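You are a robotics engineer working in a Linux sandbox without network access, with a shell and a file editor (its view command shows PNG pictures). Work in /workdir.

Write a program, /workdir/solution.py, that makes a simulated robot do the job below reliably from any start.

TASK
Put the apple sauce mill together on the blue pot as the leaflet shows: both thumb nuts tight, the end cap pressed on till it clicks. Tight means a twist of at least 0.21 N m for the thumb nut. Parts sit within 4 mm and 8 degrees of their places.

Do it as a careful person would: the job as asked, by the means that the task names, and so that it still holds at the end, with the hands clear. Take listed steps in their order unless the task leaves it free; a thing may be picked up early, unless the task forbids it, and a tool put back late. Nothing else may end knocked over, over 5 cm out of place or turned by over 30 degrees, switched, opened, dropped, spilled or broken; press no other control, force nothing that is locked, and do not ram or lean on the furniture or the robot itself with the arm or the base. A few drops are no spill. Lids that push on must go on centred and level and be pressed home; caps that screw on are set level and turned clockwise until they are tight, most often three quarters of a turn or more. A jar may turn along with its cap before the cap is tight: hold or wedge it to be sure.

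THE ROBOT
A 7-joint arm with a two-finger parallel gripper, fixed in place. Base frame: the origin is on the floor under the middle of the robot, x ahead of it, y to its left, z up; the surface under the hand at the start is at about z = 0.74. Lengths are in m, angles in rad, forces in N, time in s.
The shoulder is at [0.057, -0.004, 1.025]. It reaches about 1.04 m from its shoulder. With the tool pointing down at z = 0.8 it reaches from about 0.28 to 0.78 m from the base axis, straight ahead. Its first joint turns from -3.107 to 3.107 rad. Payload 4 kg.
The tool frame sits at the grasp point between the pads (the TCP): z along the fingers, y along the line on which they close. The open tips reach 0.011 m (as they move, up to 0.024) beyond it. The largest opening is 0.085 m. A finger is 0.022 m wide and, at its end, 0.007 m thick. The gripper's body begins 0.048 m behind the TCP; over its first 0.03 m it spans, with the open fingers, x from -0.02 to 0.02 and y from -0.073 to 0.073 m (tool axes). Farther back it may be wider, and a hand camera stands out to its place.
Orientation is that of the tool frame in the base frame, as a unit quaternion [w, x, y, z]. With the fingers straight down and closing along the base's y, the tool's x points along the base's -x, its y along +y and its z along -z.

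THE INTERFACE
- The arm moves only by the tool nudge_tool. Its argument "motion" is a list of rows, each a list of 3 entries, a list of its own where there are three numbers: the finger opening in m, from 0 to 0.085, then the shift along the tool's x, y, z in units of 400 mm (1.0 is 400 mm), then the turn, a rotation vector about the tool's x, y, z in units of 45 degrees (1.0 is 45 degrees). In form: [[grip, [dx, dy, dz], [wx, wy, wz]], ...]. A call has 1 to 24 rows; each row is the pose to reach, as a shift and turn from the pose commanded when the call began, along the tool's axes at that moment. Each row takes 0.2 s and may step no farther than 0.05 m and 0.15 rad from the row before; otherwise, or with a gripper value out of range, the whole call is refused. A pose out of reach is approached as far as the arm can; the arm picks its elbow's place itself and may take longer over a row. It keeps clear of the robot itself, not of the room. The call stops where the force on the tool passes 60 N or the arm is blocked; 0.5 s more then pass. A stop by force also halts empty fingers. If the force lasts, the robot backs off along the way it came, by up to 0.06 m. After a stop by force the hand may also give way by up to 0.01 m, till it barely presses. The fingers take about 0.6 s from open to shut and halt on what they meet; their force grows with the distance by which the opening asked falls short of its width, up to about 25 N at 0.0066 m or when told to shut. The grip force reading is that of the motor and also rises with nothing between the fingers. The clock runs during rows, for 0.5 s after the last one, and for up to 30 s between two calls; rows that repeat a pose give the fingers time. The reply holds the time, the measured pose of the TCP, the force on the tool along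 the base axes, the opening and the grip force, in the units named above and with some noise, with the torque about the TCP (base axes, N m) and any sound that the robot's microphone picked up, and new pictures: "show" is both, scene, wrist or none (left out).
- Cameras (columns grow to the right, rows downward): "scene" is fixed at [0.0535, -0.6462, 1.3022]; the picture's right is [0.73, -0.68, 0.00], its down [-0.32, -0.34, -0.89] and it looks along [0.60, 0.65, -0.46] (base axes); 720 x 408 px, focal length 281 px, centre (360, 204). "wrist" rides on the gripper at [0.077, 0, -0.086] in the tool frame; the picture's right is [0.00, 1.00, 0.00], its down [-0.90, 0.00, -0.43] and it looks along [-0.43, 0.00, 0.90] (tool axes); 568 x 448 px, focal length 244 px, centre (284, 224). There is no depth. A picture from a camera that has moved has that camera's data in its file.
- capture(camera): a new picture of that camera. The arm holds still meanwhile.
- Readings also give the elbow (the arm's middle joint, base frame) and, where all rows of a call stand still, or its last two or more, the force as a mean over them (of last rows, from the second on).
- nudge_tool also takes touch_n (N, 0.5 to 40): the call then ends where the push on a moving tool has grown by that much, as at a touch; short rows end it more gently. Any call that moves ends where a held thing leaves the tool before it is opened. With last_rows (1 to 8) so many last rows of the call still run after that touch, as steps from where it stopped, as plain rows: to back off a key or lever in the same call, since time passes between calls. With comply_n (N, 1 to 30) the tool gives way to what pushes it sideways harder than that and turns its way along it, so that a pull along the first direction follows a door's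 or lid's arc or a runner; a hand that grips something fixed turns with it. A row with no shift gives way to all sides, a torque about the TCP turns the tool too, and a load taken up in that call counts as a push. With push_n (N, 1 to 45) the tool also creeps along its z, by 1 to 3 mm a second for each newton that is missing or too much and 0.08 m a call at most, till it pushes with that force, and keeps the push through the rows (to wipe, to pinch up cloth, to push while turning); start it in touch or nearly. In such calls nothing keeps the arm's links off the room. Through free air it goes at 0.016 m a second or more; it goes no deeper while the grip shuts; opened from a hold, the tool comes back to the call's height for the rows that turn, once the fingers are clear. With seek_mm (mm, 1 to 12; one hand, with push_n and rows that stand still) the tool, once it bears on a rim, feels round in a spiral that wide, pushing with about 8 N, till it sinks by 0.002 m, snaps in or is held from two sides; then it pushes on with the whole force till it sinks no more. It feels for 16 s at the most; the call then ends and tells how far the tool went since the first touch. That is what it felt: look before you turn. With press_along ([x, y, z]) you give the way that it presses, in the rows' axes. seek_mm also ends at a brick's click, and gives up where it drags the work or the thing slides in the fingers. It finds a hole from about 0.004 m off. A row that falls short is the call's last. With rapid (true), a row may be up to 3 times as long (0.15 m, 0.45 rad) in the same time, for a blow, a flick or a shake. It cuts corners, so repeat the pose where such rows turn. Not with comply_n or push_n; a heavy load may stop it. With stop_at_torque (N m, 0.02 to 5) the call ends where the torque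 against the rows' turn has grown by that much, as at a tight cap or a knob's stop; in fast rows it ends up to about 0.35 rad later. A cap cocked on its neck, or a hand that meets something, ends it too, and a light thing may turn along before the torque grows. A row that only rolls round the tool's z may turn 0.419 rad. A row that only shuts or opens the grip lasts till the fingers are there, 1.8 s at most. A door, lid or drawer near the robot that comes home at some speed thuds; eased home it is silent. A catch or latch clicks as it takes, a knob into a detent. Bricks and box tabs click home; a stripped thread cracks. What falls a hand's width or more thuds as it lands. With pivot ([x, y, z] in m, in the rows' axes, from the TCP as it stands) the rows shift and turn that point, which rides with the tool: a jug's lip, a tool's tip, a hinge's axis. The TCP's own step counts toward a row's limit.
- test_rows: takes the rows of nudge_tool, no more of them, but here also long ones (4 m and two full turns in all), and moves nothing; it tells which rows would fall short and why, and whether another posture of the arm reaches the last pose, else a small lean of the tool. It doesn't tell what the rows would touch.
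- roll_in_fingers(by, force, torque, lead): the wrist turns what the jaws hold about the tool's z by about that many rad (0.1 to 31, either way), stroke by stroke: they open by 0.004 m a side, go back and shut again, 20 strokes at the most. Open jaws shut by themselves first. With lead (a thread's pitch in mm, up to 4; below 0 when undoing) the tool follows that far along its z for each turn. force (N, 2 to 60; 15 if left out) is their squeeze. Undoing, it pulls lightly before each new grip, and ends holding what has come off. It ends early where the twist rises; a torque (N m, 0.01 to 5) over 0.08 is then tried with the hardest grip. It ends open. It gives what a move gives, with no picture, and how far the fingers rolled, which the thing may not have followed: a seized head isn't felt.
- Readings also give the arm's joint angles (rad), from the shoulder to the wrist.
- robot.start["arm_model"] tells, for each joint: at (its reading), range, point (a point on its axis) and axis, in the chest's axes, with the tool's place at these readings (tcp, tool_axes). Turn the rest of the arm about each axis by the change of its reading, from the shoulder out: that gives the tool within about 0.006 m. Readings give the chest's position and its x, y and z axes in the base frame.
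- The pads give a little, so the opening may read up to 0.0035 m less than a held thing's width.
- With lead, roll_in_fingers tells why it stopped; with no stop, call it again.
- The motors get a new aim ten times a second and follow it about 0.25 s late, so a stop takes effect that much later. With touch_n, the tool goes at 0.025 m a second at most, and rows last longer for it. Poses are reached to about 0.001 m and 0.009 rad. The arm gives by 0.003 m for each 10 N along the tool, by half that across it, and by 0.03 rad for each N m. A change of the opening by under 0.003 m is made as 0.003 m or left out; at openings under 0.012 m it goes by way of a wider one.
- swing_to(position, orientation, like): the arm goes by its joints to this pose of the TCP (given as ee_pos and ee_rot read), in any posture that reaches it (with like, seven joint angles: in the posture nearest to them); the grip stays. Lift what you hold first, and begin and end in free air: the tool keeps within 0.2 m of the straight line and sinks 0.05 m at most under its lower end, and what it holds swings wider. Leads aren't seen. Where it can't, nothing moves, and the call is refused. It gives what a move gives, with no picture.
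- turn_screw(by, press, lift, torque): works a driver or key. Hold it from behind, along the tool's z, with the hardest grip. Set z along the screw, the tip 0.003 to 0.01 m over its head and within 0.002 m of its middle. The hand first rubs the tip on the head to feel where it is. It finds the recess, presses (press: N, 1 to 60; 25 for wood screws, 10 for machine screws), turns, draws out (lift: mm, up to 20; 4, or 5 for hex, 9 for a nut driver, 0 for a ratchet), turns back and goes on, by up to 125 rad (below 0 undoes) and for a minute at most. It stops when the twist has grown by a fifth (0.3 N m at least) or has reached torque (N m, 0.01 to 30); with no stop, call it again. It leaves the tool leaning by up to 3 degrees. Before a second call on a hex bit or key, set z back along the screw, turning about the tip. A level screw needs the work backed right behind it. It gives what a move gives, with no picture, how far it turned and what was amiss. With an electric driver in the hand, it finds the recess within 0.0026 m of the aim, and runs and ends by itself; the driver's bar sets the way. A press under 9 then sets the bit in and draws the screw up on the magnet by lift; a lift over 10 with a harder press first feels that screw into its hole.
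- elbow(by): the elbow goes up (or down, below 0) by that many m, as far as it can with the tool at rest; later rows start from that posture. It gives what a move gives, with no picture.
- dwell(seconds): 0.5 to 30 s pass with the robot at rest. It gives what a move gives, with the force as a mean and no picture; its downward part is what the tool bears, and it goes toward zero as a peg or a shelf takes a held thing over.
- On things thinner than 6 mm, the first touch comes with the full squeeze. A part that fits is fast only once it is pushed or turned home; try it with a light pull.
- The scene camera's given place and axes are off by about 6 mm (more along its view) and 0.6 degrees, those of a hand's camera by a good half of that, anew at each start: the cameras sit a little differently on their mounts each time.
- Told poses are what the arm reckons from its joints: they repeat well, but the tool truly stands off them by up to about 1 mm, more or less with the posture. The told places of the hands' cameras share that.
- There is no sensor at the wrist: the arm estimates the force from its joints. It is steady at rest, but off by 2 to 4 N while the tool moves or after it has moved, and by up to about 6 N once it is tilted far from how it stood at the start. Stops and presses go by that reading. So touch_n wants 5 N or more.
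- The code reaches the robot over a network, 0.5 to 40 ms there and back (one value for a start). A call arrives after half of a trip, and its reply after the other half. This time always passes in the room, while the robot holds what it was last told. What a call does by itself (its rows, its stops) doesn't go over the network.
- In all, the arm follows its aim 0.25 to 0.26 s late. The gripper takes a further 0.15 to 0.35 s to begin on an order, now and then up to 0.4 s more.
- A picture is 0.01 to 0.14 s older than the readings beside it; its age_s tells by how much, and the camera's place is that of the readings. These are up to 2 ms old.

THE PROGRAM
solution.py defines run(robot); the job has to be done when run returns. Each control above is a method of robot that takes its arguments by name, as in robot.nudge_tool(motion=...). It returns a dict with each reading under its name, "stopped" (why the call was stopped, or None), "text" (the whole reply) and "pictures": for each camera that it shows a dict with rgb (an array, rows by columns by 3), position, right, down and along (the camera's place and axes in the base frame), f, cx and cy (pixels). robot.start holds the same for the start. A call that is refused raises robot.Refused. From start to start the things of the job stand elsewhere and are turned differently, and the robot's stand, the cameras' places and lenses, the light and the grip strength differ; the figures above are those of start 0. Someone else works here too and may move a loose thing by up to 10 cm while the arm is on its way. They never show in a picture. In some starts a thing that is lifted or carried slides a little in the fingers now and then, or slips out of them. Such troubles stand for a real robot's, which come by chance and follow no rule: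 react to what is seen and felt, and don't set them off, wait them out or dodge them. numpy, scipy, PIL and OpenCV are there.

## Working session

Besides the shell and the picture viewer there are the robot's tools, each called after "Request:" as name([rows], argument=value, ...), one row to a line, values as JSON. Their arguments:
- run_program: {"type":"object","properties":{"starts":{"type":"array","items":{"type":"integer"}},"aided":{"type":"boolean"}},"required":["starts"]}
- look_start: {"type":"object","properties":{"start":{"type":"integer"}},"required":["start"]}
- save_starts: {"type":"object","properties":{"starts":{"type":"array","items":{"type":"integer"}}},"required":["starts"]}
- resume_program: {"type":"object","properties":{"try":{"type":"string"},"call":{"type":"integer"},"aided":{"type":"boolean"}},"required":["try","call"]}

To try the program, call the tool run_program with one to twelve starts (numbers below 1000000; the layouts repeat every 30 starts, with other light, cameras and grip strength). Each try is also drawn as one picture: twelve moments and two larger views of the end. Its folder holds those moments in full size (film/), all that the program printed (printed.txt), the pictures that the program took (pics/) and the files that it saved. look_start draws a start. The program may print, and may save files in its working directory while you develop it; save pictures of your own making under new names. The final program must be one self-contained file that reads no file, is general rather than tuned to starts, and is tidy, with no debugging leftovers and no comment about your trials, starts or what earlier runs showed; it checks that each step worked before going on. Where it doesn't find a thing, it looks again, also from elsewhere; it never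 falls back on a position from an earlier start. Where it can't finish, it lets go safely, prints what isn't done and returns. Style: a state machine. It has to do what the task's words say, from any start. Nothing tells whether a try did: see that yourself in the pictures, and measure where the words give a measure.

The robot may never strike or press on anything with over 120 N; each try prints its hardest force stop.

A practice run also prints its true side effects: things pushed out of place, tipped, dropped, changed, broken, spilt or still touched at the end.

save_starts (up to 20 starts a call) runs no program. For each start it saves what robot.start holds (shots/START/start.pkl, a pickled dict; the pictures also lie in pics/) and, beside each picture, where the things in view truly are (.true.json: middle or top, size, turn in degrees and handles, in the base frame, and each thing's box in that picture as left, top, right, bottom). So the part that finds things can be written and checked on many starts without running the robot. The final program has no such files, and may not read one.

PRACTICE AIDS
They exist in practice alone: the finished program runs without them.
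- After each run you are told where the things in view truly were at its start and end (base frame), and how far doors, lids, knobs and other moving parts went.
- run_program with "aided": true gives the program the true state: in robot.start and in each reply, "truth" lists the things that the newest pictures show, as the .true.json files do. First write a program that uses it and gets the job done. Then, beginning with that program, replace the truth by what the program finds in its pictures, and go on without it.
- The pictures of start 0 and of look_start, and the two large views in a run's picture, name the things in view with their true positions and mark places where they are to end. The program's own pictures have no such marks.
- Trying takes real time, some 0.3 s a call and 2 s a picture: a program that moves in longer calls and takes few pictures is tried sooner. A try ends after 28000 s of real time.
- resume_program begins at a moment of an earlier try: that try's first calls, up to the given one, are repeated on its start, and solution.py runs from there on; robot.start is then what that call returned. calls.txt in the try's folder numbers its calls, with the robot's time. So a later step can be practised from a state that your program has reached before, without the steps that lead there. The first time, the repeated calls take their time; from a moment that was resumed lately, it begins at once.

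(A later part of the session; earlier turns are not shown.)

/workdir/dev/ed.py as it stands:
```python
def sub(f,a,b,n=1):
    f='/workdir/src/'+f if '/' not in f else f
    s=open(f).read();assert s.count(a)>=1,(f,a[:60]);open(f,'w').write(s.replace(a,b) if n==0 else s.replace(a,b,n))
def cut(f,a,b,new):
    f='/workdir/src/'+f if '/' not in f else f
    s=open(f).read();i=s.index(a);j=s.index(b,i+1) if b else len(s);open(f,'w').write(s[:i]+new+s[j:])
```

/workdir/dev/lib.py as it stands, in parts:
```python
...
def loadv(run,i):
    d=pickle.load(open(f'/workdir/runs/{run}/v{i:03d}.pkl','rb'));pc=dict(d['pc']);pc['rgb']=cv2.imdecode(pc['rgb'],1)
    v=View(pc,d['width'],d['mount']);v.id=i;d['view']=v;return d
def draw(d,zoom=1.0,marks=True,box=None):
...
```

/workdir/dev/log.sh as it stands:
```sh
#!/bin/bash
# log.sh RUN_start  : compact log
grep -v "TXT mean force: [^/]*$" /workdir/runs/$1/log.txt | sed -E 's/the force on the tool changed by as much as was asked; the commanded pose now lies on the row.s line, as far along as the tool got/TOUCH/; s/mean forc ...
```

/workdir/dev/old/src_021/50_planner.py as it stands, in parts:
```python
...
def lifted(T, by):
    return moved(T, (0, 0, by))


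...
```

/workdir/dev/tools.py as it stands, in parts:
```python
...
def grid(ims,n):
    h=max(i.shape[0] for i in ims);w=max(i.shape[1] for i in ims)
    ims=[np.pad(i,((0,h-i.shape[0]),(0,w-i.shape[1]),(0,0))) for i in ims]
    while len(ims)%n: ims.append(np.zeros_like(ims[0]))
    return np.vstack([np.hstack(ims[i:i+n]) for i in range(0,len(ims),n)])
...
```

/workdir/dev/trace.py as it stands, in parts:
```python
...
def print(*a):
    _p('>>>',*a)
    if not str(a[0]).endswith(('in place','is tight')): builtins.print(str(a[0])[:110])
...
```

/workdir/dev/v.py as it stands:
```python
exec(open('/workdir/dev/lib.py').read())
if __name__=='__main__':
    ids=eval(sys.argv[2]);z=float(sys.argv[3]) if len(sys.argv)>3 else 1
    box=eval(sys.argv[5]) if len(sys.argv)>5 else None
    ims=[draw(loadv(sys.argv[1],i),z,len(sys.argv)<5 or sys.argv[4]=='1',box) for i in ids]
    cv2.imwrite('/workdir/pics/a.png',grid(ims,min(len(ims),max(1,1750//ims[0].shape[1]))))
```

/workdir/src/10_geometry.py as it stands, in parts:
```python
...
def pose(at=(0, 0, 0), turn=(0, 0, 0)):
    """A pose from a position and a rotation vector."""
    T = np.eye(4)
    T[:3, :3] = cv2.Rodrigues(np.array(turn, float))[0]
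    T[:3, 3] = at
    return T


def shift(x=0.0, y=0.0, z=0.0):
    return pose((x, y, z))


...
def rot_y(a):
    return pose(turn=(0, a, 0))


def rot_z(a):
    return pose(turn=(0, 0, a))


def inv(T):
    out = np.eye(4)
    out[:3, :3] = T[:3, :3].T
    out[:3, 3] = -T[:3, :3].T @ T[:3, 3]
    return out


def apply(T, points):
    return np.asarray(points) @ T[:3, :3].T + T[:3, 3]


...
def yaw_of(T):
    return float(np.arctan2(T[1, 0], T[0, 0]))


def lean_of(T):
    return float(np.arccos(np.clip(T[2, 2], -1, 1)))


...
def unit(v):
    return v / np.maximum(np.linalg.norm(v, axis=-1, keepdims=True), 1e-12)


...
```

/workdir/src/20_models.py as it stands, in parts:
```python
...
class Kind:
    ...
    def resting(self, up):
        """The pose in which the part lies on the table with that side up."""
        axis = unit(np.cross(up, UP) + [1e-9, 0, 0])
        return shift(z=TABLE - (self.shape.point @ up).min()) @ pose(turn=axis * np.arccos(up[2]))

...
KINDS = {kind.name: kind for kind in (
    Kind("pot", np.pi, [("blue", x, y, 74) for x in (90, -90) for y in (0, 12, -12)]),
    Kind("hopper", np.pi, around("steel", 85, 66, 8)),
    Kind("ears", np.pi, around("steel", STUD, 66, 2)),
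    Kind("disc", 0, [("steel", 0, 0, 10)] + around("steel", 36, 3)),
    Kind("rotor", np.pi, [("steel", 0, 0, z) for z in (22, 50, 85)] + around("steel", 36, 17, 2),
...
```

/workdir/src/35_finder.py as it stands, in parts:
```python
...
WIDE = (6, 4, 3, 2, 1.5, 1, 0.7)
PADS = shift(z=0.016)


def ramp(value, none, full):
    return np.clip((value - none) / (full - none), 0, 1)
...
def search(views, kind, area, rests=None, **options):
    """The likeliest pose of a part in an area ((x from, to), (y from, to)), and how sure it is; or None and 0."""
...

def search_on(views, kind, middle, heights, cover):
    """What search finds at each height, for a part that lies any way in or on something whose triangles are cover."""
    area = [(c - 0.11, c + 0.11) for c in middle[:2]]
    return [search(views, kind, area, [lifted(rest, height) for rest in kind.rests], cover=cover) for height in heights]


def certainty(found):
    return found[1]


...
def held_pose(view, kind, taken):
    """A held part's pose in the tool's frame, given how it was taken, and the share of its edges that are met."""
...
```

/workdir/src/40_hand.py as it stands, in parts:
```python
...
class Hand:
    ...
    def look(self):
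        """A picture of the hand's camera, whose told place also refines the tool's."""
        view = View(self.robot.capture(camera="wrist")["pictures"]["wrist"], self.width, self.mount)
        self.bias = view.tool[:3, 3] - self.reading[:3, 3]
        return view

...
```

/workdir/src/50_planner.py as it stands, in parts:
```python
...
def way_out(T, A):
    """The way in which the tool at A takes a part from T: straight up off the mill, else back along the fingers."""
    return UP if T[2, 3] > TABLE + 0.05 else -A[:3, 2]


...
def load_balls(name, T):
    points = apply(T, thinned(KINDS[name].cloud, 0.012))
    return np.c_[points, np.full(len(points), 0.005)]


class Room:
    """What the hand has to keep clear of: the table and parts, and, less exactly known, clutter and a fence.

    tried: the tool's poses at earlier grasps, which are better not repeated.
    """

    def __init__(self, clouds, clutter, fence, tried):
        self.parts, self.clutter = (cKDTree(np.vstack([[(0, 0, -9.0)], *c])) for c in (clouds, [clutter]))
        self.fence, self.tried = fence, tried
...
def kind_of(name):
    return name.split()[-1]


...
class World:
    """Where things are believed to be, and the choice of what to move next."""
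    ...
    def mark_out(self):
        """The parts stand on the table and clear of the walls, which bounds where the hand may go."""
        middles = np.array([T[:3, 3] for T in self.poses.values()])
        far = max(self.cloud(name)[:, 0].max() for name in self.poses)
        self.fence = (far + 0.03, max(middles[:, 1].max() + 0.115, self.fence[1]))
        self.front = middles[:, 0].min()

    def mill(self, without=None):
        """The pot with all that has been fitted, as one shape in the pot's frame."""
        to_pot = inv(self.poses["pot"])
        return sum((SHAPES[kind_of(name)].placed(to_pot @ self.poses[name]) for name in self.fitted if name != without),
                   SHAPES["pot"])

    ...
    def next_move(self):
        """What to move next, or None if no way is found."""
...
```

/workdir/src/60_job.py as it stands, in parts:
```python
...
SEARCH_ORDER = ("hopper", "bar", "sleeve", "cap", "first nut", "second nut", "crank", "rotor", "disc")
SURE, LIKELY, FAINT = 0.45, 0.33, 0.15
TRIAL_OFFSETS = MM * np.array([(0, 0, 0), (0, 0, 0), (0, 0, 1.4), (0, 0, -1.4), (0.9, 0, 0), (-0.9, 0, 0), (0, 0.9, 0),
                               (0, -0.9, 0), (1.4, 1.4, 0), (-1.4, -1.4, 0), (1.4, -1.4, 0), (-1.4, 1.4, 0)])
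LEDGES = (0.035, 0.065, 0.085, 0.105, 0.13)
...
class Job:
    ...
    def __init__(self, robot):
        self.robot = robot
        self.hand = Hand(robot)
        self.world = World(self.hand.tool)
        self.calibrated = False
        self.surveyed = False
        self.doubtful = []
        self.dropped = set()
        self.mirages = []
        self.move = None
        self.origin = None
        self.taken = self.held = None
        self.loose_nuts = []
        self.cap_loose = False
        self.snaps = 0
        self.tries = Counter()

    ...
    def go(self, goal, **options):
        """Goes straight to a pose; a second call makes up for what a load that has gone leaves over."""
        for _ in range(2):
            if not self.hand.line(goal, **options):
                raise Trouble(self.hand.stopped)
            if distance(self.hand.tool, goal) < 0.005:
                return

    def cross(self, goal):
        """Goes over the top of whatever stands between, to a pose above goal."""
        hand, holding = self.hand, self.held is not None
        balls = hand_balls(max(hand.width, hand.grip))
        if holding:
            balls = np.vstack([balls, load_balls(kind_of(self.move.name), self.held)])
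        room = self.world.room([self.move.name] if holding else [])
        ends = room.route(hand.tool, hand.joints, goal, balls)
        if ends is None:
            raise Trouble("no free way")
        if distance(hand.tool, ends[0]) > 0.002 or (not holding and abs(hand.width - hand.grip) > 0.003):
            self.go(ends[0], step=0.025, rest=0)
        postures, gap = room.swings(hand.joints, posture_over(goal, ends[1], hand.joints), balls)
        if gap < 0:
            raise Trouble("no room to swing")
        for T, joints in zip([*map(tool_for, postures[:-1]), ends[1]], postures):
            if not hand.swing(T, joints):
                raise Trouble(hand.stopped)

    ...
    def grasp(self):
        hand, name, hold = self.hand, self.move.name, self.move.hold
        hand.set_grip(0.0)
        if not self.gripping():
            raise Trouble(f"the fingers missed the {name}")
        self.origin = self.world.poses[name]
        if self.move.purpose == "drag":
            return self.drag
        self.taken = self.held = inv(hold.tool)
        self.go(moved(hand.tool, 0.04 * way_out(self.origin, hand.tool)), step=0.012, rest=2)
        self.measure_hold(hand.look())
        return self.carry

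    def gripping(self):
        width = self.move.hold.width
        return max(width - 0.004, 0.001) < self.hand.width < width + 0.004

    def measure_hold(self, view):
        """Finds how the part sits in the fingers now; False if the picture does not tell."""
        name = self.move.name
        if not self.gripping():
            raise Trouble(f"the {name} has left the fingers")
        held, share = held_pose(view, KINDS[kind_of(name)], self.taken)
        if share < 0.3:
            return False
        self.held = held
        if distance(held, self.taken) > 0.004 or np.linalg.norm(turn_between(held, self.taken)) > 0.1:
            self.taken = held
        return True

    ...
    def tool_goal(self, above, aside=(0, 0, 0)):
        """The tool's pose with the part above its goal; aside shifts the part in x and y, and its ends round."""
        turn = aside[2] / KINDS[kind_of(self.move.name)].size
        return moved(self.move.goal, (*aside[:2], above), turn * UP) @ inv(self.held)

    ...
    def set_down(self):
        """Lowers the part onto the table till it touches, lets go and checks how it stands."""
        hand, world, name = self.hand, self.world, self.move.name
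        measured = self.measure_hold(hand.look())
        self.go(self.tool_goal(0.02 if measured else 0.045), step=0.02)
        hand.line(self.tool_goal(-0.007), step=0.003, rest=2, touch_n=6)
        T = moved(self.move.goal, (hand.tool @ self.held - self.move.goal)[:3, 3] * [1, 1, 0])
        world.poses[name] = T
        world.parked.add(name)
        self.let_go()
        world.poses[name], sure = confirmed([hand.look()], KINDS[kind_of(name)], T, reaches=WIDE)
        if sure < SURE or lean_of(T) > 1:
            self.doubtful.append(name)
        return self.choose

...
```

View /workdir/pics/b.png

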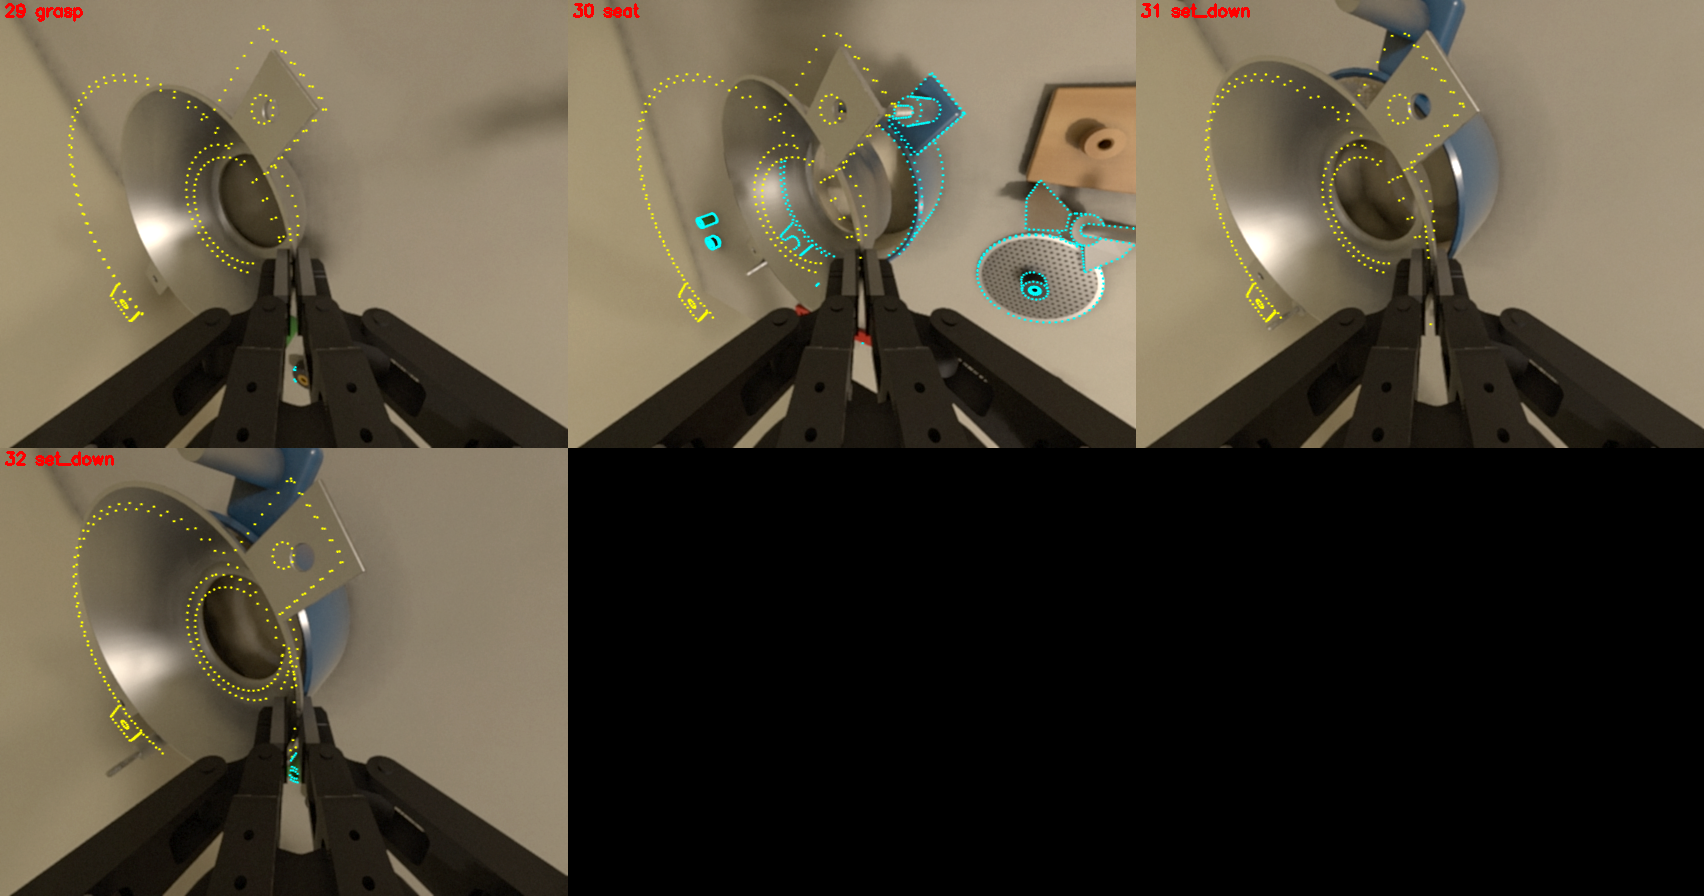

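View /workdir/pics/a.png

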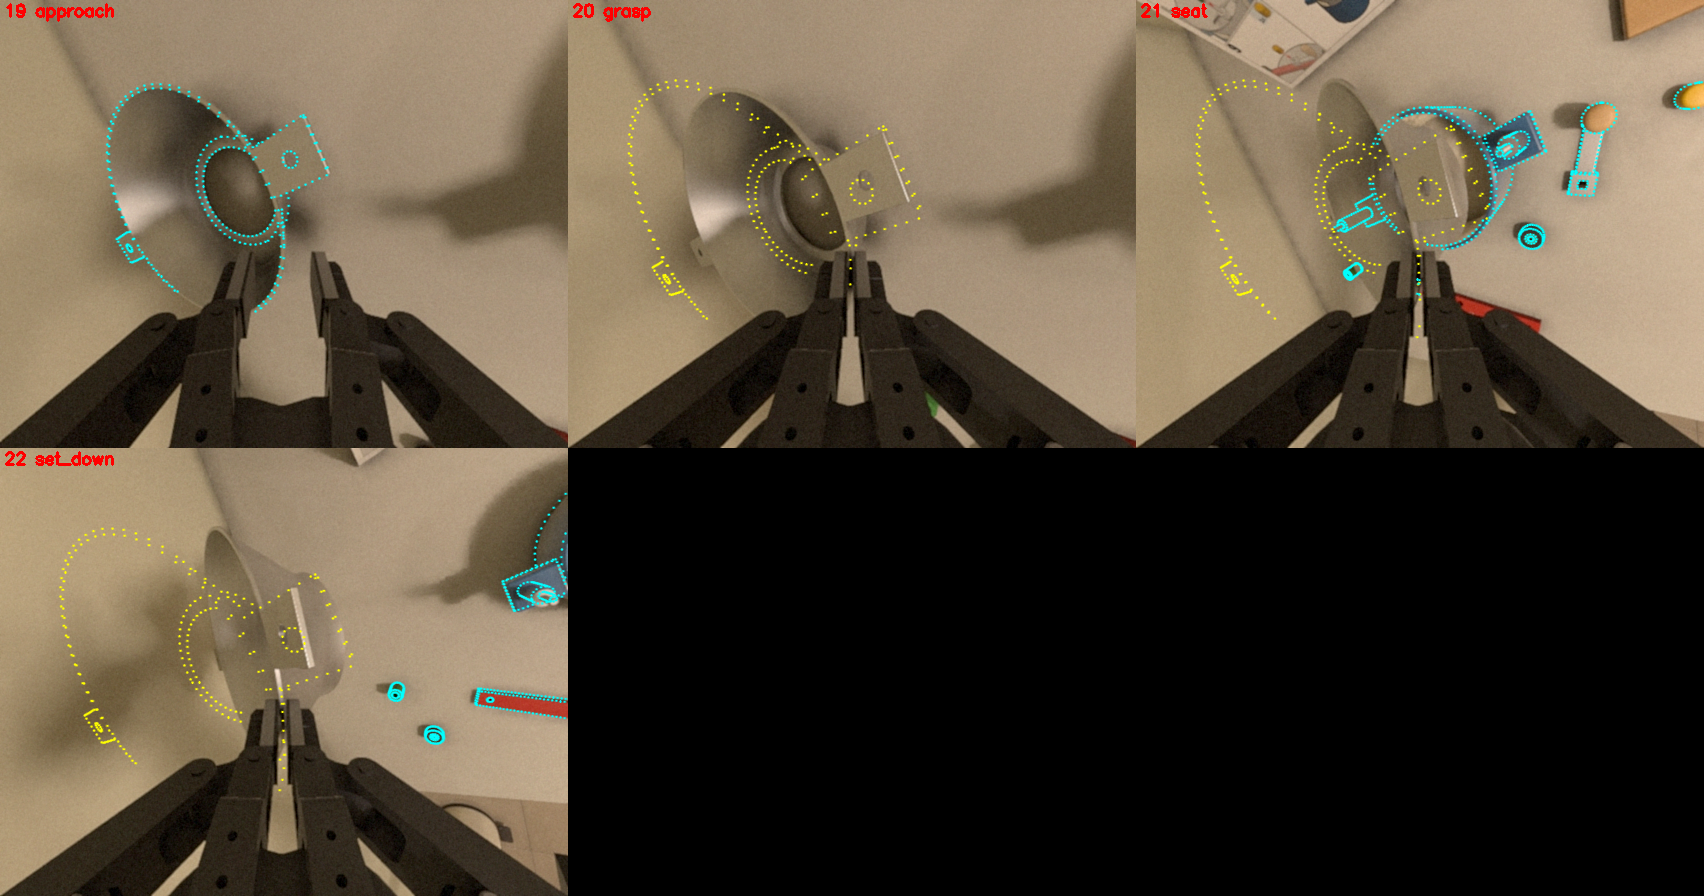

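```bash
cd /workdir; for d in runs/02[3-8]_start*; do n=$(basename $d); dev/log.sh $n 200 | awk -v n=$n '/MOVE/{h=($0~/ hopper /)} h&&/held v/{c++; if(c==1||c==2){s=$0; sub(/.*held v [0-9]+ /,"",s); o=o" | "s}} END{print n, o}'; done | cut -c1-170; grep -h "grasp_force" -r runs/028_start62/*.txt | head -3
```

```text
023_start0  | [0.2 0.7 1.3 -1.2 -0.5 -0.9] share 0.60 w4.2 | [0.7 0.7 1.5 -1.2 -0.6 -1.2] share 0.63 w4.2
023_start1  | [-0.5 0.6 1.5 -1.7 -0.4 0.9] share 0.59 w3.2 | [-3.2 0.5 3.2 -1.5 -0.5 2.5] share 0.61 w2.7
023_start10  | [1.5 0.9 1.7 -1.1 -1. -1.4] share 0.69 w4.0 | [1.2 0.9 1.7 -1.1 -1. -1.2] share 0.69 w4.0
023_start2  | [-0.3 0.8 0.9 -0.9 -0. -0. ] share 0.68 w2.6 | [-0.3 0.9 0.7 -1. -0.1 -0. ] share 0.65 w2.6
023_start4  | [-0.2 0.9 1.8 -1.1 -0.2 0.2] share 0.68 w3.6 | [-0.3 0.9 1.8 -1.2 -0.3 0.3] share 0.68 w3.6
023_start5  | [-0.3 0.6 0.5 -1.5 0.2 0.6] share 0.57 w3.6 | [-0.4 0.6 0.5 -1.6 0.1 0.8] share 0.58 w3.6
023_start6  | [0.5 0.5 1.2 -1.8 0.2 0.2] share 0.58 w3.5 | [0.4 0.4 1.3 -1.8 0.2 0.4] share 0.58 w3.5
023_start7  | [-0.6 0.9 4.9 -1.5 -0.4 0.9] share 0.62 w3.2 | [-0.7 0.8 5.1 -1.2 -0.3 0.8] share 0.67 w3.2
023_start8  | [1.6 0.6 1.7 -1.2 -0.7 -1.4] share 0.53 w4.1 | [1.1 0.6 1.9 -1.2 -0.5 -1.1] share 0.58 w4.1
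023_start9  | [-0.6 0.6 1.2 -1.6 0. 0.8] share 0.60 w3.2 | [-1.3 0.5 5.7 -1. -1. 0.6] share 0.50 w2.3
024_start12  | [0.9 0.8 1. -1. -0.8 -1.2] share 0.69 w4.0 | [1.1 0.7 1.2 -1. -0.9 -1.3] share 0.70 w4.0
024_start13  | [-2.7 0.4 0.9 -1. 1. 1.3] share 0.56 w4.0 | [-2.9 0.4 1. -1.1 1.1 1.3] share 0.58 w4.0
024_start14  | [-0.2 0.8 0.2 -1.6 -0. 0.5] share 0.64 w3.6 | [-0.3 0.7 0.3 -1.7 -0. 0.6] share 0.62 w3.6
024_start15  | [-0.2 0.6 0.2 -1.4 -0.2 0.7] share 0.63 w3.0 | [-2.8 0.1 2.5 -1.9 -0.6 2.4] share 0.52 w2.3
024_start16  | [1.5 0.6 1.7 -1.2 -0.8 -1.3] share 0.69 w4.1 | [1.2 0.6 1.6 -1.2 -0.8 -1.1] share 0.65 w4.1
024_start17  | [-0.2 -1. 0.4 1.5 -0.3 -0.7] share 0.61 w3.5 | [-0.1 -1. 0.8 1.6 -0.2 -0.7] share 0.63 w3.5
024_start18  | [0.8 -0.9 1.2 0.9 -0.4 0.5] share 0.60 w3.5 | [1.3 -0.8 1.8 1. -0.4 0.9] share 0.64 w3.5
024_start19  | [-0. -0.6 0.3 1.2 -0.4 0.9] share 0.60 w3.6 | [0.1 -0.5 1.6 1.1 -0.1 1. ] share 0.63 w3.6
024_start20  | [-0.1 -1.5 0. 1.1 -0.1 -0.4] share 0.52 w3.2 | [-0.1 -0.6 6.7 0.8 -2.3 0.1] share 0.46 w2.4
024_start21  | [0.2 -1.1 2.1 1.1 -0. 0.6] share 0.62 w4.1 | [0.5 -0.9 2.5 1.3 0. 0.8] share 0.70 w4.1
025_start19  | [0.2 -0.7 0.8 1.2 -0. 1. ] share 0.60 w3.6 | [4.9 -0.4 4.2 1.3 0.7 4.5] share 0.63 w2.9
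025_start20  | [1.1 -1.2 0.8 1. -0.2 0.7] share 0.54 w3.6 | [0.8 -0.8 1.8 1. 0.1 0.5] share 0.61 w3.6
025_start22  | [1.7 0.7 1.3 -1.1 -0.8 -1.6] share 0.66 w4.1 | [1.4 0.6 1.3 -1.1 -0.8 -1.3] share 0.64 w4.1
025_start24  | [-3.2 0.9 1.1 -1. 0.9 1.5] share 0.70 w4.0 | [-3.4 1. 1.1 -1. 1. 1.5] share 0.70 w4.0
025_start25  | [1.5 0.5 2.2 -1.2 -0.6 -1.4] share 0.62 w3.8 | [1.2 0.6 2.1 -1.3 -0.5 -1.2] share 0.64 w3.8
025_start26  | [1.2 1. 2. -1. -0.7 -1.1] share 0.63 w4.0 | [1.2 0.9 2.1 -1.1 -0.8 -1.1] share 0.66 w4.0
025_start27  | [0.3 0.8 1.4 -1. -0.2 -0.7] share 0.68 w3.9 | [-0.1 1. 0.8 -1.1 -0.1 -0.5] share 0.66 w3.9
025_start28  | [0.3 0.4 1.7 -1.3 -0.2 0.3] share 0.61 w3.5 | [0.2 0.4 1.8 -1.4 -0.3 0.4] share 0.61 w3.5
025_start29  | [-1.1 1. 1.1 -1.5 0.2 1.3] share 0.64 w3.2 | [-1.2 0.9 1.2 -1.5 0.1 1.4] share 0.64 w3.2
025_start4  | [-0.7 0.9 1.7 -1.2 -0.1 0.7] share 0.68 w3.2 | [-3.4 0.8 2.7 -1.2 -0.6 2.5] share 0.69 w2.9
026_start11  | [-0.6 0.8 1.2 -1.7 0.2 1.1] share 0.61 w3.2 | [-0.8 0.7 1.4 -1.7 0.1 1.3] share 0.61 w3.2
026_start2  | [0.2 0.8 1.2 -1. 0.2 -0.1] share 0.68 w2.9 | [0.2 1. 0.9 -1.1 0.1 -0.2] share 0.65 w2.9
026_start22  | [1.9 0.7 0.4 -1.1 -1. -1.6] share 0.65 w4.1 | [1.5 0.7 0.3 -1.1 -0.9 -1.4] share 0.65 w4.1
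026_start24  | [-2.9 1. 2. -1. 1.4 1.3] share 0.71 w4.0 | [-2.9 0.9 2.1 -1. 1.4 1.3] share 0.69 w4.0
026_start3  | [1.3 -1.2 1.4 0.9 -1.2 1.1] share 0.58 w4.1 | [1.4 -1.2 1.7 1. -0.9 1.2] share 0.65 w4.1
026_start38  | [1.4 0.7 0.4 -1.1 -1.2 -1.4] share 0.57 w4.0 | [1.1 0.7 0.4 -1.2 -1.1 -1.2] share 0.62 w4.0
026_start4  | [-1.1 1. 1.2 -1.2 0.1 0.9] share 0.69 w3.2 | [-4. 0.9 2.5 -1.1 -0.1 2.6] share 0.69 w2.5
026_start40  | [1.6 0.8 2.1 -1.2 -0.5 -1.5] share 0.66 w3.9 | [1.3 0.9 2.1 -1.2 -0.4 -1.3] share 0.67 w3.9
026_start43  | [-2.7 0.7 2.6 -1.2 1.4 1.4] share 0.69 w4.0 | [-2.9 0.8 2.5 -1.2 1.4 1.5] share 0.69 w4.0
026_start5  | [-0.1 0.9 0.5 -1.4 0.1 0.5] share 0.58 w3.6 | [-4.4 0.8 8.2 -1.1 -0.7 2.8] share 0.59 w2.3
027_start13  | [-3.4 0.5 1.3 -1. 1.1 1.7] share 0.56 w4.0 | [-3.5 0.6 1.1 -1. 1.1 1.6] share 0.60 w4.0
027_start15  | [-0.6 0.6 0.3 -0.9 0.1 0.1] share 0.65 w2.3 | [-0.7 0.6 0.3 -1. 0.1 0.2] share 0.65 w2.3
027_start22  | [1.8 0.6 1.4 -1.1 -1.1 -1.5] share 0.65 w4.1 | [1.6 0.6 1.4 -1.1 -1.1 -1.3] share 0.62 w4.1
027_start23  | [-0.2 0.9 0.8 -1.5 0.3 0.6] share 0.60 w3.6 | [-0.3 0.9 0.7 -1.5 0.2 0.7] share 0.61 w3.6
027_start24  | [-3.2 0.8 1.1 -1. 1. 1.5] share 0.71 w4.0 | [-3.2 1. 4.1 -1.1 1.6 1.4] share 0.69 w4.0
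027_start28  | [-0.4 0.5 1.5 -1.4 -0.1 0.6] share 0.61 w3.2 | [-0.5 0.4 1.6 -1.4 -0.1 0.8] share 0.61 w3.2
027_start3  | [1.9 -0.9 1.1 0.9 -1. 1.5] share 0.60 w4.1
027_start38  | [1.3 0.8 1.9 -1.1 -0.9 -1.4] share 0.58 w4.0 | [1.1 0.8 1.8 -1.2 -0.8 -1.2] share 0.62 w4.0
027_start43  | [-2.8 0.6 2. -1.2 1.2 1.4] share 0.68 w4.0 | [-3.1 0.7 1.7 -1.3 1.3 1.6] share 0.69 w4.0
027_start6  | [-0.3 0.3 1.2 -1.7 -0.3 0.5] share 0.57 w3.5 | [-0.4 0.3 1.3 -1.8 -0.4 0.7] share 0.58 w3.5
028_start60  | [0.3 1. -0.2 -0.9 -0.2 -1. ] share 0.69 w4.1 | [0.8 1. 0.1 -1. -0.4 -1.3] share 0.69 w4.1
028_start61  | [-0.2 0.9 1.1 -1.6 -0.1 0.4] share 0.63 w3.6 | [-0.3 0.9 1.3 -1.7 -0.1 0.6] share 0.60 w3.6
028_start62  | [-0.1 -0.2 3.1 -0.3 -0.3 -0.6] share 0.13 w2.7 | [0.5 -1. -0.2 -5.3 3.3 0.9] share 0.18 w3.1
028_start63  | [-0.2 -0.9 0.9 0.8 -1. 3.2] share 0.52 w4.0 | [-0.1 -1.1 0.4 1.2 -2.5 3.9] share 0.66 w4.0
028_start64  | [-0.8 1. 1. -1.7 0. 1.1] share 0.60 w3.2 | [-0.9 1. 1. -1.7 -0.1 1.3] share 0.57 w3.2
028_start65  | [-1.1 -0.9 -0.7 -0.1 0.3 0.4] share 0.15 w2.8 | [1.7 0.8 0.9 0.1 0.1 -0.8] share 0.12 w4.4
028_start66  | [-0.8 0.8 1.1 -1.4 0.1 1. ] share 0.60 w3.3 | [0.3 -1. 0.5 1. -0.1 0.4] share 0.61 w2.9
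028_start67  | [-0.7 0.9 1.5 -1.3 0.3 0.6] share 0.59 w3.2 | [-3.4 0.8 2.9 -1.1 -0.2 2.3] share 0.63 w2.9
028_start68  | [-0.2 0.9 0.4 -1.5 -0.2 0.4] share 0.62 w3.5 | [-0.4 0.9 0.7 -1.5 -0.3 0.5] share 0.62 w3.5
028_start69  | [-0.1 0.5 0.5 -1.4 0.1 0.3] share 0.63 w3.5 | [-0.2 0.5 0.6 -1.4 0.1 0.5] share 0.67 w3.5
```

```bash
cd /workdir; export OMP_NUM_THREADS=1; dev/log.sh 028_start62 200 | sed -n 76,100p; echo; dev/log.sh 027_start3 200 | grep -A40 "FORCED DROP" | head -60;  for d in runs/02[3-8]_start*; do n=$(basename $d); dev/log.sh $n 200 | awk -v n=$n '/MOVE/{m=$4" "$5" "$6" "$7" "$8;c=0} /held v/{c++; s=$0; sub(/.*share /,"",s); if(s+0<0.33) print n,m,c,s}'; done
```

```text
[235 #111] lowered [13.2 -2.8 38.8] stop
[238 #112] TXT stops so far: 1 | z851.7 F [-0.5 0.4 -0.2] w30.0
[240 #113] TXT stops so far: 1 | z891.3 F [-0.4 -0.3 -1. ] w30.0
[240 #113] short by [5.5 -6.8 7.1]
[241 #114] TXT stops so far: 1 | z898.1 F [-0.5 0.1 -2. ] w30.0
[241 #115] conf hopper v 33 [0.4 0.5 0. 0. 0. -0.7] sure 0.12
[241 #115] EXAMINE 
[242 #116] TXT stops so far: 1 | z897.9 F [-0.5 0.1 -2. ] w85.0
[249 #117] TXT stops so far: 1 | z974.1 F [-0.1 0.4 -2. ] w85.0
[250 #118] TXT stops so far: 1 | z974.2 F [-0.2 -0.6 -2.6] w85.0
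[263 #120] TXT stops so far: 1 | z973.7 F [-0.8 -2. -0.2] w85.0
[264 #121] TXT stops so far: 1 | z974.7 F [-1.3 -0.7 -1.1] w85.0
[264 #122] conf hopper v 35 [0.8 -0.2 0. 0. 0. 0.4] sure 0.13
[264 #122] search hopper 0.17 [672.6 417.9 740. ] lean 0 yaw -71
[264 #122] search hopper 0.57 [665.7 419.4 780.8] lean 7 yaw -75
[264 #122] SURVEY 
[272 #123] TXT stops so far: 1 | z999.7 F [-0.2 0. 0.2] w85.0
[273 #124] TXT stops so far: 1 | z999.7 F [0.4 -0.8 -0.1] w85.0
[276 #126] TXT stops so far: 1 | z1000.4 F [0.3 1.1 -2.2] w85.0
[277 #127] TXT stops so far: 1 | z999.6 F [-0.6 0.1 -1.3] w85.0
[279 #129] TXT stops so far: 1 | z999.3 F [-1.3 -0.7 1.6] w85.0
[280 #130] TXT stops so far: 1 | z1000.8 F [-0.8 -1. 1.3] w85.0
[282 #132] TXT stops so far: 1 | z1000.1 F [-1.3 -2.2 1.1] w85.0
[283 #133] TXT stops so far: 1 | z1000.2 F [-0.7 -1.2 0.6] w85.0
[285 #135] TXT stops so far: 1 | z1000.3 F [-0.7 -1.1 0.4] w85.0

[120 #50] FORCED DROP hopper 0.05
[123 #52] >>> seat: forced drop of the hopper
[123 #52] RECOVER 
[127 #54] SURVEY 
[151 #73] search pot 0.10 [938.1 36.5 740. ] lean 0 yaw -179
[151 #73] mill v 20 [-0.3 -0.1 0. ] share 0.44
[151 #73] conf bar v 20 [-0.6 -0.1 0. 0. 0. 0.1] sure 0.83
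[151 #73] conf sleeve v 20 [-0.4 0.3 0. 0. 0. 0. ] sure 0.66
[151 #73] conf cap v 20 [-0.4 -0.3 0. 0. 0. 0. ] sure 0.67
[151 #73] conf nut v 20 [-0.1 0.1 0. 0. 0. 0. ] sure 0.73
[151 #73] conf nut v 20 [-0.2 0.1 0. 0. 0. 0. ] sure 0.72
[151 #73] conf crank v 20 [-0.2 0.1 0. 0. 0. -0.1] sure 0.50
[151 #73] conf rotor v 20 [-0.2 -0. 0.2 -0.4 -0.3 -0. ] sure 0.54
[151 #73] conf disc v 20 [-0.3 -0.1 0. 0. 0. 0. ] sure 0.68
[151 #73] search hopper 0.15 [930.2 134.6 740. ] lean 0 yaw 65
[151 #73] search hopper 0.16 [904.3 -117.4 748.7] lean 5 yaw 84
[178 #85] conf hopper v 24 [-0.5 0.1 -0.4 0.3 0.1 -0.4] sure 0.09
[178 #85] conf hopper v 24 [-0.5 0.1 -0.4 0.3 0.1 -0.4] sure 0.08
[178 #85] search hopper 0.22 [671.1 34.6 788. ] lean 13 yaw -79
[178 #85] search hopper 0.25 [670.1 27.4 803.2] lean 21 yaw -79
[178 #85] search hopper 0.20 [676.5 31.7 797.5] lean 6 yaw -84
[178 #85] search hopper 0.16 [703.7 59.5 841.5] lean 5 yaw 104
[178 #85] search hopper 0.16 [715.9 60.2 857. ] lean 4 yaw -76
[219 #109] search pot 0.15 [926.5 -550.7 740. ] lean 0 yaw -163
[219 #109] mill v 32 [-0. 0. 0.] share 0.44
[219 #109] conf bar v 32 [0.1 0. 0. 0. 0. -0. ] sure 0.83
[219 #109] conf sleeve v 32 [-0.2 0.2 0. 0. 0. 0. ] sure 0.69
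[219 #109] conf cap v 32 [0.2 0.3 0. 0. 0. 0. ] sure 0.70
[219 #109] conf nut v 32 [0. -0. 0. 0. 0. 0.] sure 0.77
[219 #109] conf nut v 32 [0. 0.2 0. 0. 0. 0. ] sure 0.75
[219 #109] conf crank v 32 [0. 0. 0. 0. 0. -0.2] sure 0.54
[219 #109] conf rotor v 32 [0.1 0.1 0.2 0.5 0.2 -0.2] sure 0.58
[219 #109] conf disc v 32 [-0. 0. 0. 0. 0. 0.] sure 0.74
[219 #109] search hopper 0.18 [680.7 -724.6 740. ] lean 0 yaw 84
[219 #109] search hopper 0.18 [687.3 -721.7 735.1] lean 5 yaw 55
[219 #109] found {'pot': [697, 48, 740], 'bar': [478, 44, 740], 'sleeve': [605, 325, 740], 'cap': [615, -180, 740], 'first nut': [490, 215, 740], 'second nut': [513, 389, 740], 'crank': [629, -282, 74
[219 #109] SURVEY 
[253 #127] search pot 0.12 [948. 8.1 740. ] lean 0 yaw 164
[253 #127] mill v 38 [0.1 -0.1 0. ] share 0.44
[253 #127] conf bar v 38 [0.1 0.1 0. 0. 0. -0. ] sure 0.83
[253 #127] conf sleeve v 38 [0.3 -0.1 0. 0. 0. 0. ] sure 0.65
025_start22 fit rotor pitch 24 cost 1 0.29 w10.0
025_start22 fit rotor pitch 24 cost 1 0.27 w10.0
025_start22 fit rotor pitch 24 cost 1 0.28 w10.0
025_start22 fit rotor pitch 24 cost 1 0.25 w10.0
027_start22 fit rotor pitch 32 cost 3 0.25 w9.7
028_start62 fit hopper pitch 0 cost 1 0.13 w2.7
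028_start62 fit hopper pitch 0 cost 2 0.18 w3.1
028_start65 fit hopper pitch 0 cost 1 0.15 w2.8
028_start65 fit hopper pitch 0 cost 2 0.12 w4.4
028_start65 fit hopper pitch 0 cost 3 0.13 w4.8
```

```bash
cd /workdir; cat > /tmp/e2.py <<'EOF'
exec(open('/workdir/dev/ed.py').read())
cut('35_finder.py','def search_on(','def certainty','''def search_on(views, kind, middle, heights, cover):
    """What search finds at each height, for a part that lies any way in or on something whose triangles are cover."""
    reach = 0.11 + np.linalg.norm(kind.spots[0, :2])
    area = [(c - reach, c + reach) for c in middle[:2]]
    rests = kind.rests + [kind.resting((rot_z(side) @ rot_y(lean))[:3, 2]) for lean, side in ASKEW.get(kind.name, ())]
    return [search(views, kind, area, [lifted(rest, height) for rest in rests], cover=cover) for height in heights]


''')
sub('35_finder.py','''PADS = shift(z=0.016)
''','''PADS = shift(z=0.016)
ASKEW = {"hopper": list(product((0.22, 0.45), (0, 1.05, 2.1))), "disc": list(product((0.3, 0.6, 0.9, 1.2), (0,))),
         "bar": list(product((0.15, 0.35), (0,)))}
''')
sub('50_planner.py','TABLE + 0.05 else -A','TABLE + 0.03 else -A')
sub('50_planner.py','''class Room:''','''def sagging_balls(name, held, down):
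    """Balls for a held part that may have slid along down (tool's frame) and swung part of the way to hanging."""
    lever = apply(inv(PADS) @ held, KINDS[name].middle)
    swing = unit(np.cross(lever, down)) * min(np.arccos(np.clip(unit(lever) @ down, -1, 1)), 0.8)
    return np.vstack([load_balls(name, PADS @ pose(0.02 * down, t * swing) @ inv(PADS) @ held) for t in (0.5, 1)])


class Room:''')
sub('60_job.py','''            balls = np.vstack([balls, load_balls(kind_of(self.move.name), self.held)])
''','''            balls = np.vstack([balls, load_balls(kind_of(self.move.name), self.held)])
        if holding and self.hold_share < MEASURED:
            balls = np.vstack([balls, sagging_balls(kind_of(self.move.name), self.held, -goal[2, :3])])
''')
sub('60_job.py','''        self.taken = self.held = None
''','''        self.taken = self.held = None
        self.hold_share = 0.0
''')
sub('60_job.py','''SURE, LIKELY, FAINT = 0.45, 0.33, 0.15
''','''SURE, LIKELY, FAINT = 0.45, 0.33, 0.15
MEASURED, ADRIFT = 0.3, 0.21
''')
sub('60_job.py','''        self.measure_hold(hand.look())
        return self.carry
''','''        self.measure_hold(hand.look())
        if self.hold_share > ADRIFT or self.tries["take", name] % 4 == 0:
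            return self.carry
        print(f"the {name} has shifted in the fingers")
        self.move = self.move._replace(goal=self.origin, purpose="park")
        return self.set_down
''')
sub('60_job.py','''        held, share = held_pose(view, KINDS[kind_of(name)], self.taken)
        if share < 0.3:
            return False
''','''        held, self.hold_share = held_pose(view, KINDS[kind_of(name)], self.taken)
        if self.hold_share < MEASURED:
            return False
''')
sub('60_job.py','''        measured = self.measure_hold(hand.look())
        self.go(self.tool_goal(0.02 if measured else 0.045), step=0.02)
''','''        if self.measure_hold(hand.look()):
            self.go(self.tool_goal(0.02), step=0.02)
''')
EOF
python /tmp/e2.py; cat > dev/k1.py <<'EOF'
exec(open('/workdir/dev/lib.py').read())
import time
run,ids,name=sys.argv[1],eval(sys.argv[2]),sys.argv[3]
D=[loadv(run,i) for i in ids];views=[d['view'] for d in D]
w=World(np.eye(4));w.poses=dict(D[0]['poses']);w.fitted=D[0]['fitted'];w.poses.pop(name,None);w.mark_out();w.fence=(1.0,.6)
pot=w.poses['pot'];cover=apply(pot,w.mill().triangles);kind=KINDS[kind_of(name)];t=time.time()
F=search_on(views,kind,pot[:3,3],(0.035, 0.065, 0.085, 0.105, 0.13),cover)
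for T,s in F:
    if T is not None: print('%.2f'%s,apply(T,kind.middle)*1e3,'lean %.0f yaw %.0f'%(np.degrees(lean_of(T)),np.degrees(yaw_of(T))))
print(time.time()-t)
T,s=max(F,key=certainty);w.poses[name]=T;m=w.next_move();print(m and (m.name,m.purpose,m.cost))
for d in D: d['poses']=w.poses
cv2.imwrite('/workdir/pics/a.png',grid([draw(d,.75) for d in D],4))
EOF
export OMP_NUM_THREADS=1; python dev/k1.py 027_start3 '[21,22,23,24]' hopper; cp pics/a.png pics/b.png; dev/log.sh 027_start28 200 | grep -A25 "FORCED DROP disc" | grep -v "conf \(bar\|sle\|cap\|nut\|cra\|rot\)"
```

```text
0.62 [679.75  37.88 839.14] lean 38 yaw 108
0.62 [679.75  37.89 839.13] lean 38 yaw 108
0.29 [678.15  37.12 830.77] lean 24 yaw 104
0.14 [875.9   37.82 893.95] lean 17 yaw 108
0.14 [851.65  26.62 916.3 ] lean 14 yaw 140
18.56544828414917
('hopper', 'fit', np.float64(0.7241677505440723))
[234 #116] FORCED DROP disc 0.05
[237 #118] >>> seat: forced drop of the disc
[237 #118] RECOVER 
[240 #120] TXT out of reach, approached as far as the arm can: row 2 (row 2: joint 4 at its end (1 is at the shoulder); short by 0.009 m and 0.0 rad) | z955.8 F [0.7 1.8 0.1] w16.0
[240 #120] short by [0.5 -0. 61.5]
[240 #120] SURVEY 
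[267 #139] search hopper 0.54 [723.3 -11.7 798.1] lean 0 yaw 90
[267 #139] mill v 38 [-1.3 -0.7 0.2] share 0.51
[267 #139] mill v 38 [-0.7 0. 0.1] share 0.51
[267 #139] search disc 0.25 [297.3 -155.3 740. ] lean 0 yaw 0
[267 #139] search disc 0.25 [666.4 -432. 755.7] lean 12 yaw -3
[293 #151] conf disc v 42 [2. 0.1 -0.8 -1.2 1.2 -0.3] sure 0.27
[293 #151] conf disc v 42 [2. 0.1 -0.8 -1.2 1.2 -0.3] sure 0.27
[293 #151] search disc 0.21 [713.7 -15.2 789.2] lean 6 yaw -3
[293 #151] search disc 0.46 [712.8 -13.9 809.5] lean 17 yaw 2
[293 #151] search disc 0.37 [714.5 -14.5 814.3] lean 12 yaw -3
[293 #151] search disc 0.33 [714.7 -12.7 831.7] lean 13 yaw -6
[293 #151] search disc 0.21 [714.3 -7.6 850.7] lean 13 yaw 3
[293 #151] found {'pot': [723, -12, 740], 'bar': [488, -460, 740], 'sleeve': [585, 430, 740], 'cap': [702, -135, 740], 'first nut': [487, 150, 740], 'second nut': [554, 141, 740], 'crank': [705, -241,
```

View /workdir/pics/b.png

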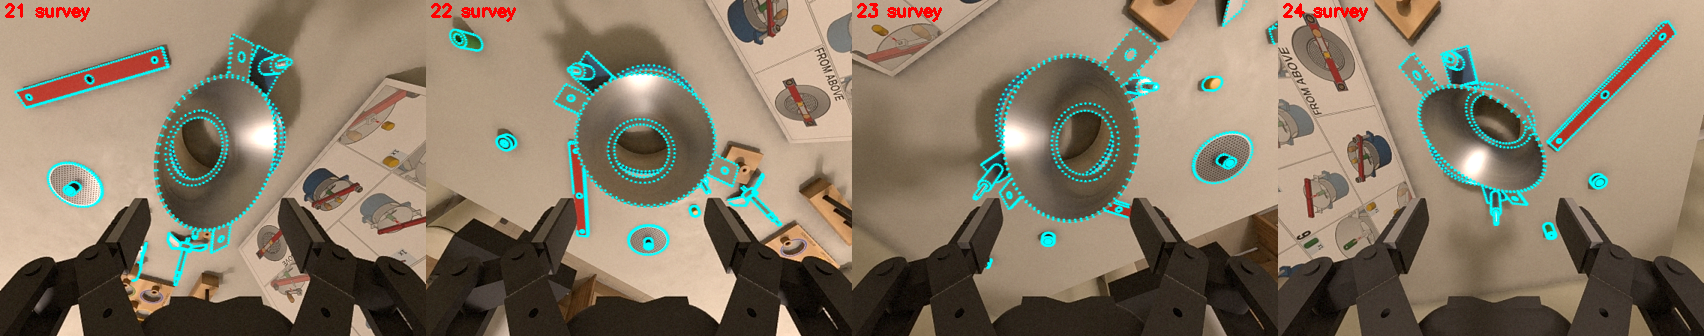

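```bash
cd /workdir; export OMP_NUM_THREADS=1; sed -i 's/product((0.22, 0.45), (0, 1.05, 2.1))/product((0.3, 0.6), (0, 1.05, 2.1))/' src/35_finder.py; python dev/k1.py 027_start3 '[21,22,23,24]' hopper; python dev/k1.py 027_start28 '[39,40,41,42]' disc; python dev/v.py 027_start28 '[39,40,41,42]' 1.4 0 '(140,60,440,330)'; cp pics/a.png pics/b.png;  python dev/k1.py 027_start28 '[39,40,41,42]' disc >/dev/null
```

```text
0.62 [679.75  37.88 839.14] lean 38 yaw 108
0.62 [679.75  37.88 839.14] lean 38 yaw 108
0.62 [679.75  37.89 839.15] lean 38 yaw 108
0.18 [862.34  31.   889.37] lean 21 yaw 88
0.17 [851.35  23.2  911.33] lean 16 yaw -139
19.366371870040894
('hopper', 'fit', np.float64(0.7242454691516516))
0.36 [674.23 -89.83 821.12] lean 86 yaw 29
0.43 [715.61 -13.14 819.04] lean 17 yaw 3
0.36 [716.15 -13.71 827.95] lean 5 yaw -2
0.37 [715.85 -13.87 830.39] lean 3 yaw -4
0.22 [706.89 -56.73 898.36] lean 36 yaw 76
9.755908489227295
('disc', 'fit', np.float64(0.22291414381017347))
```

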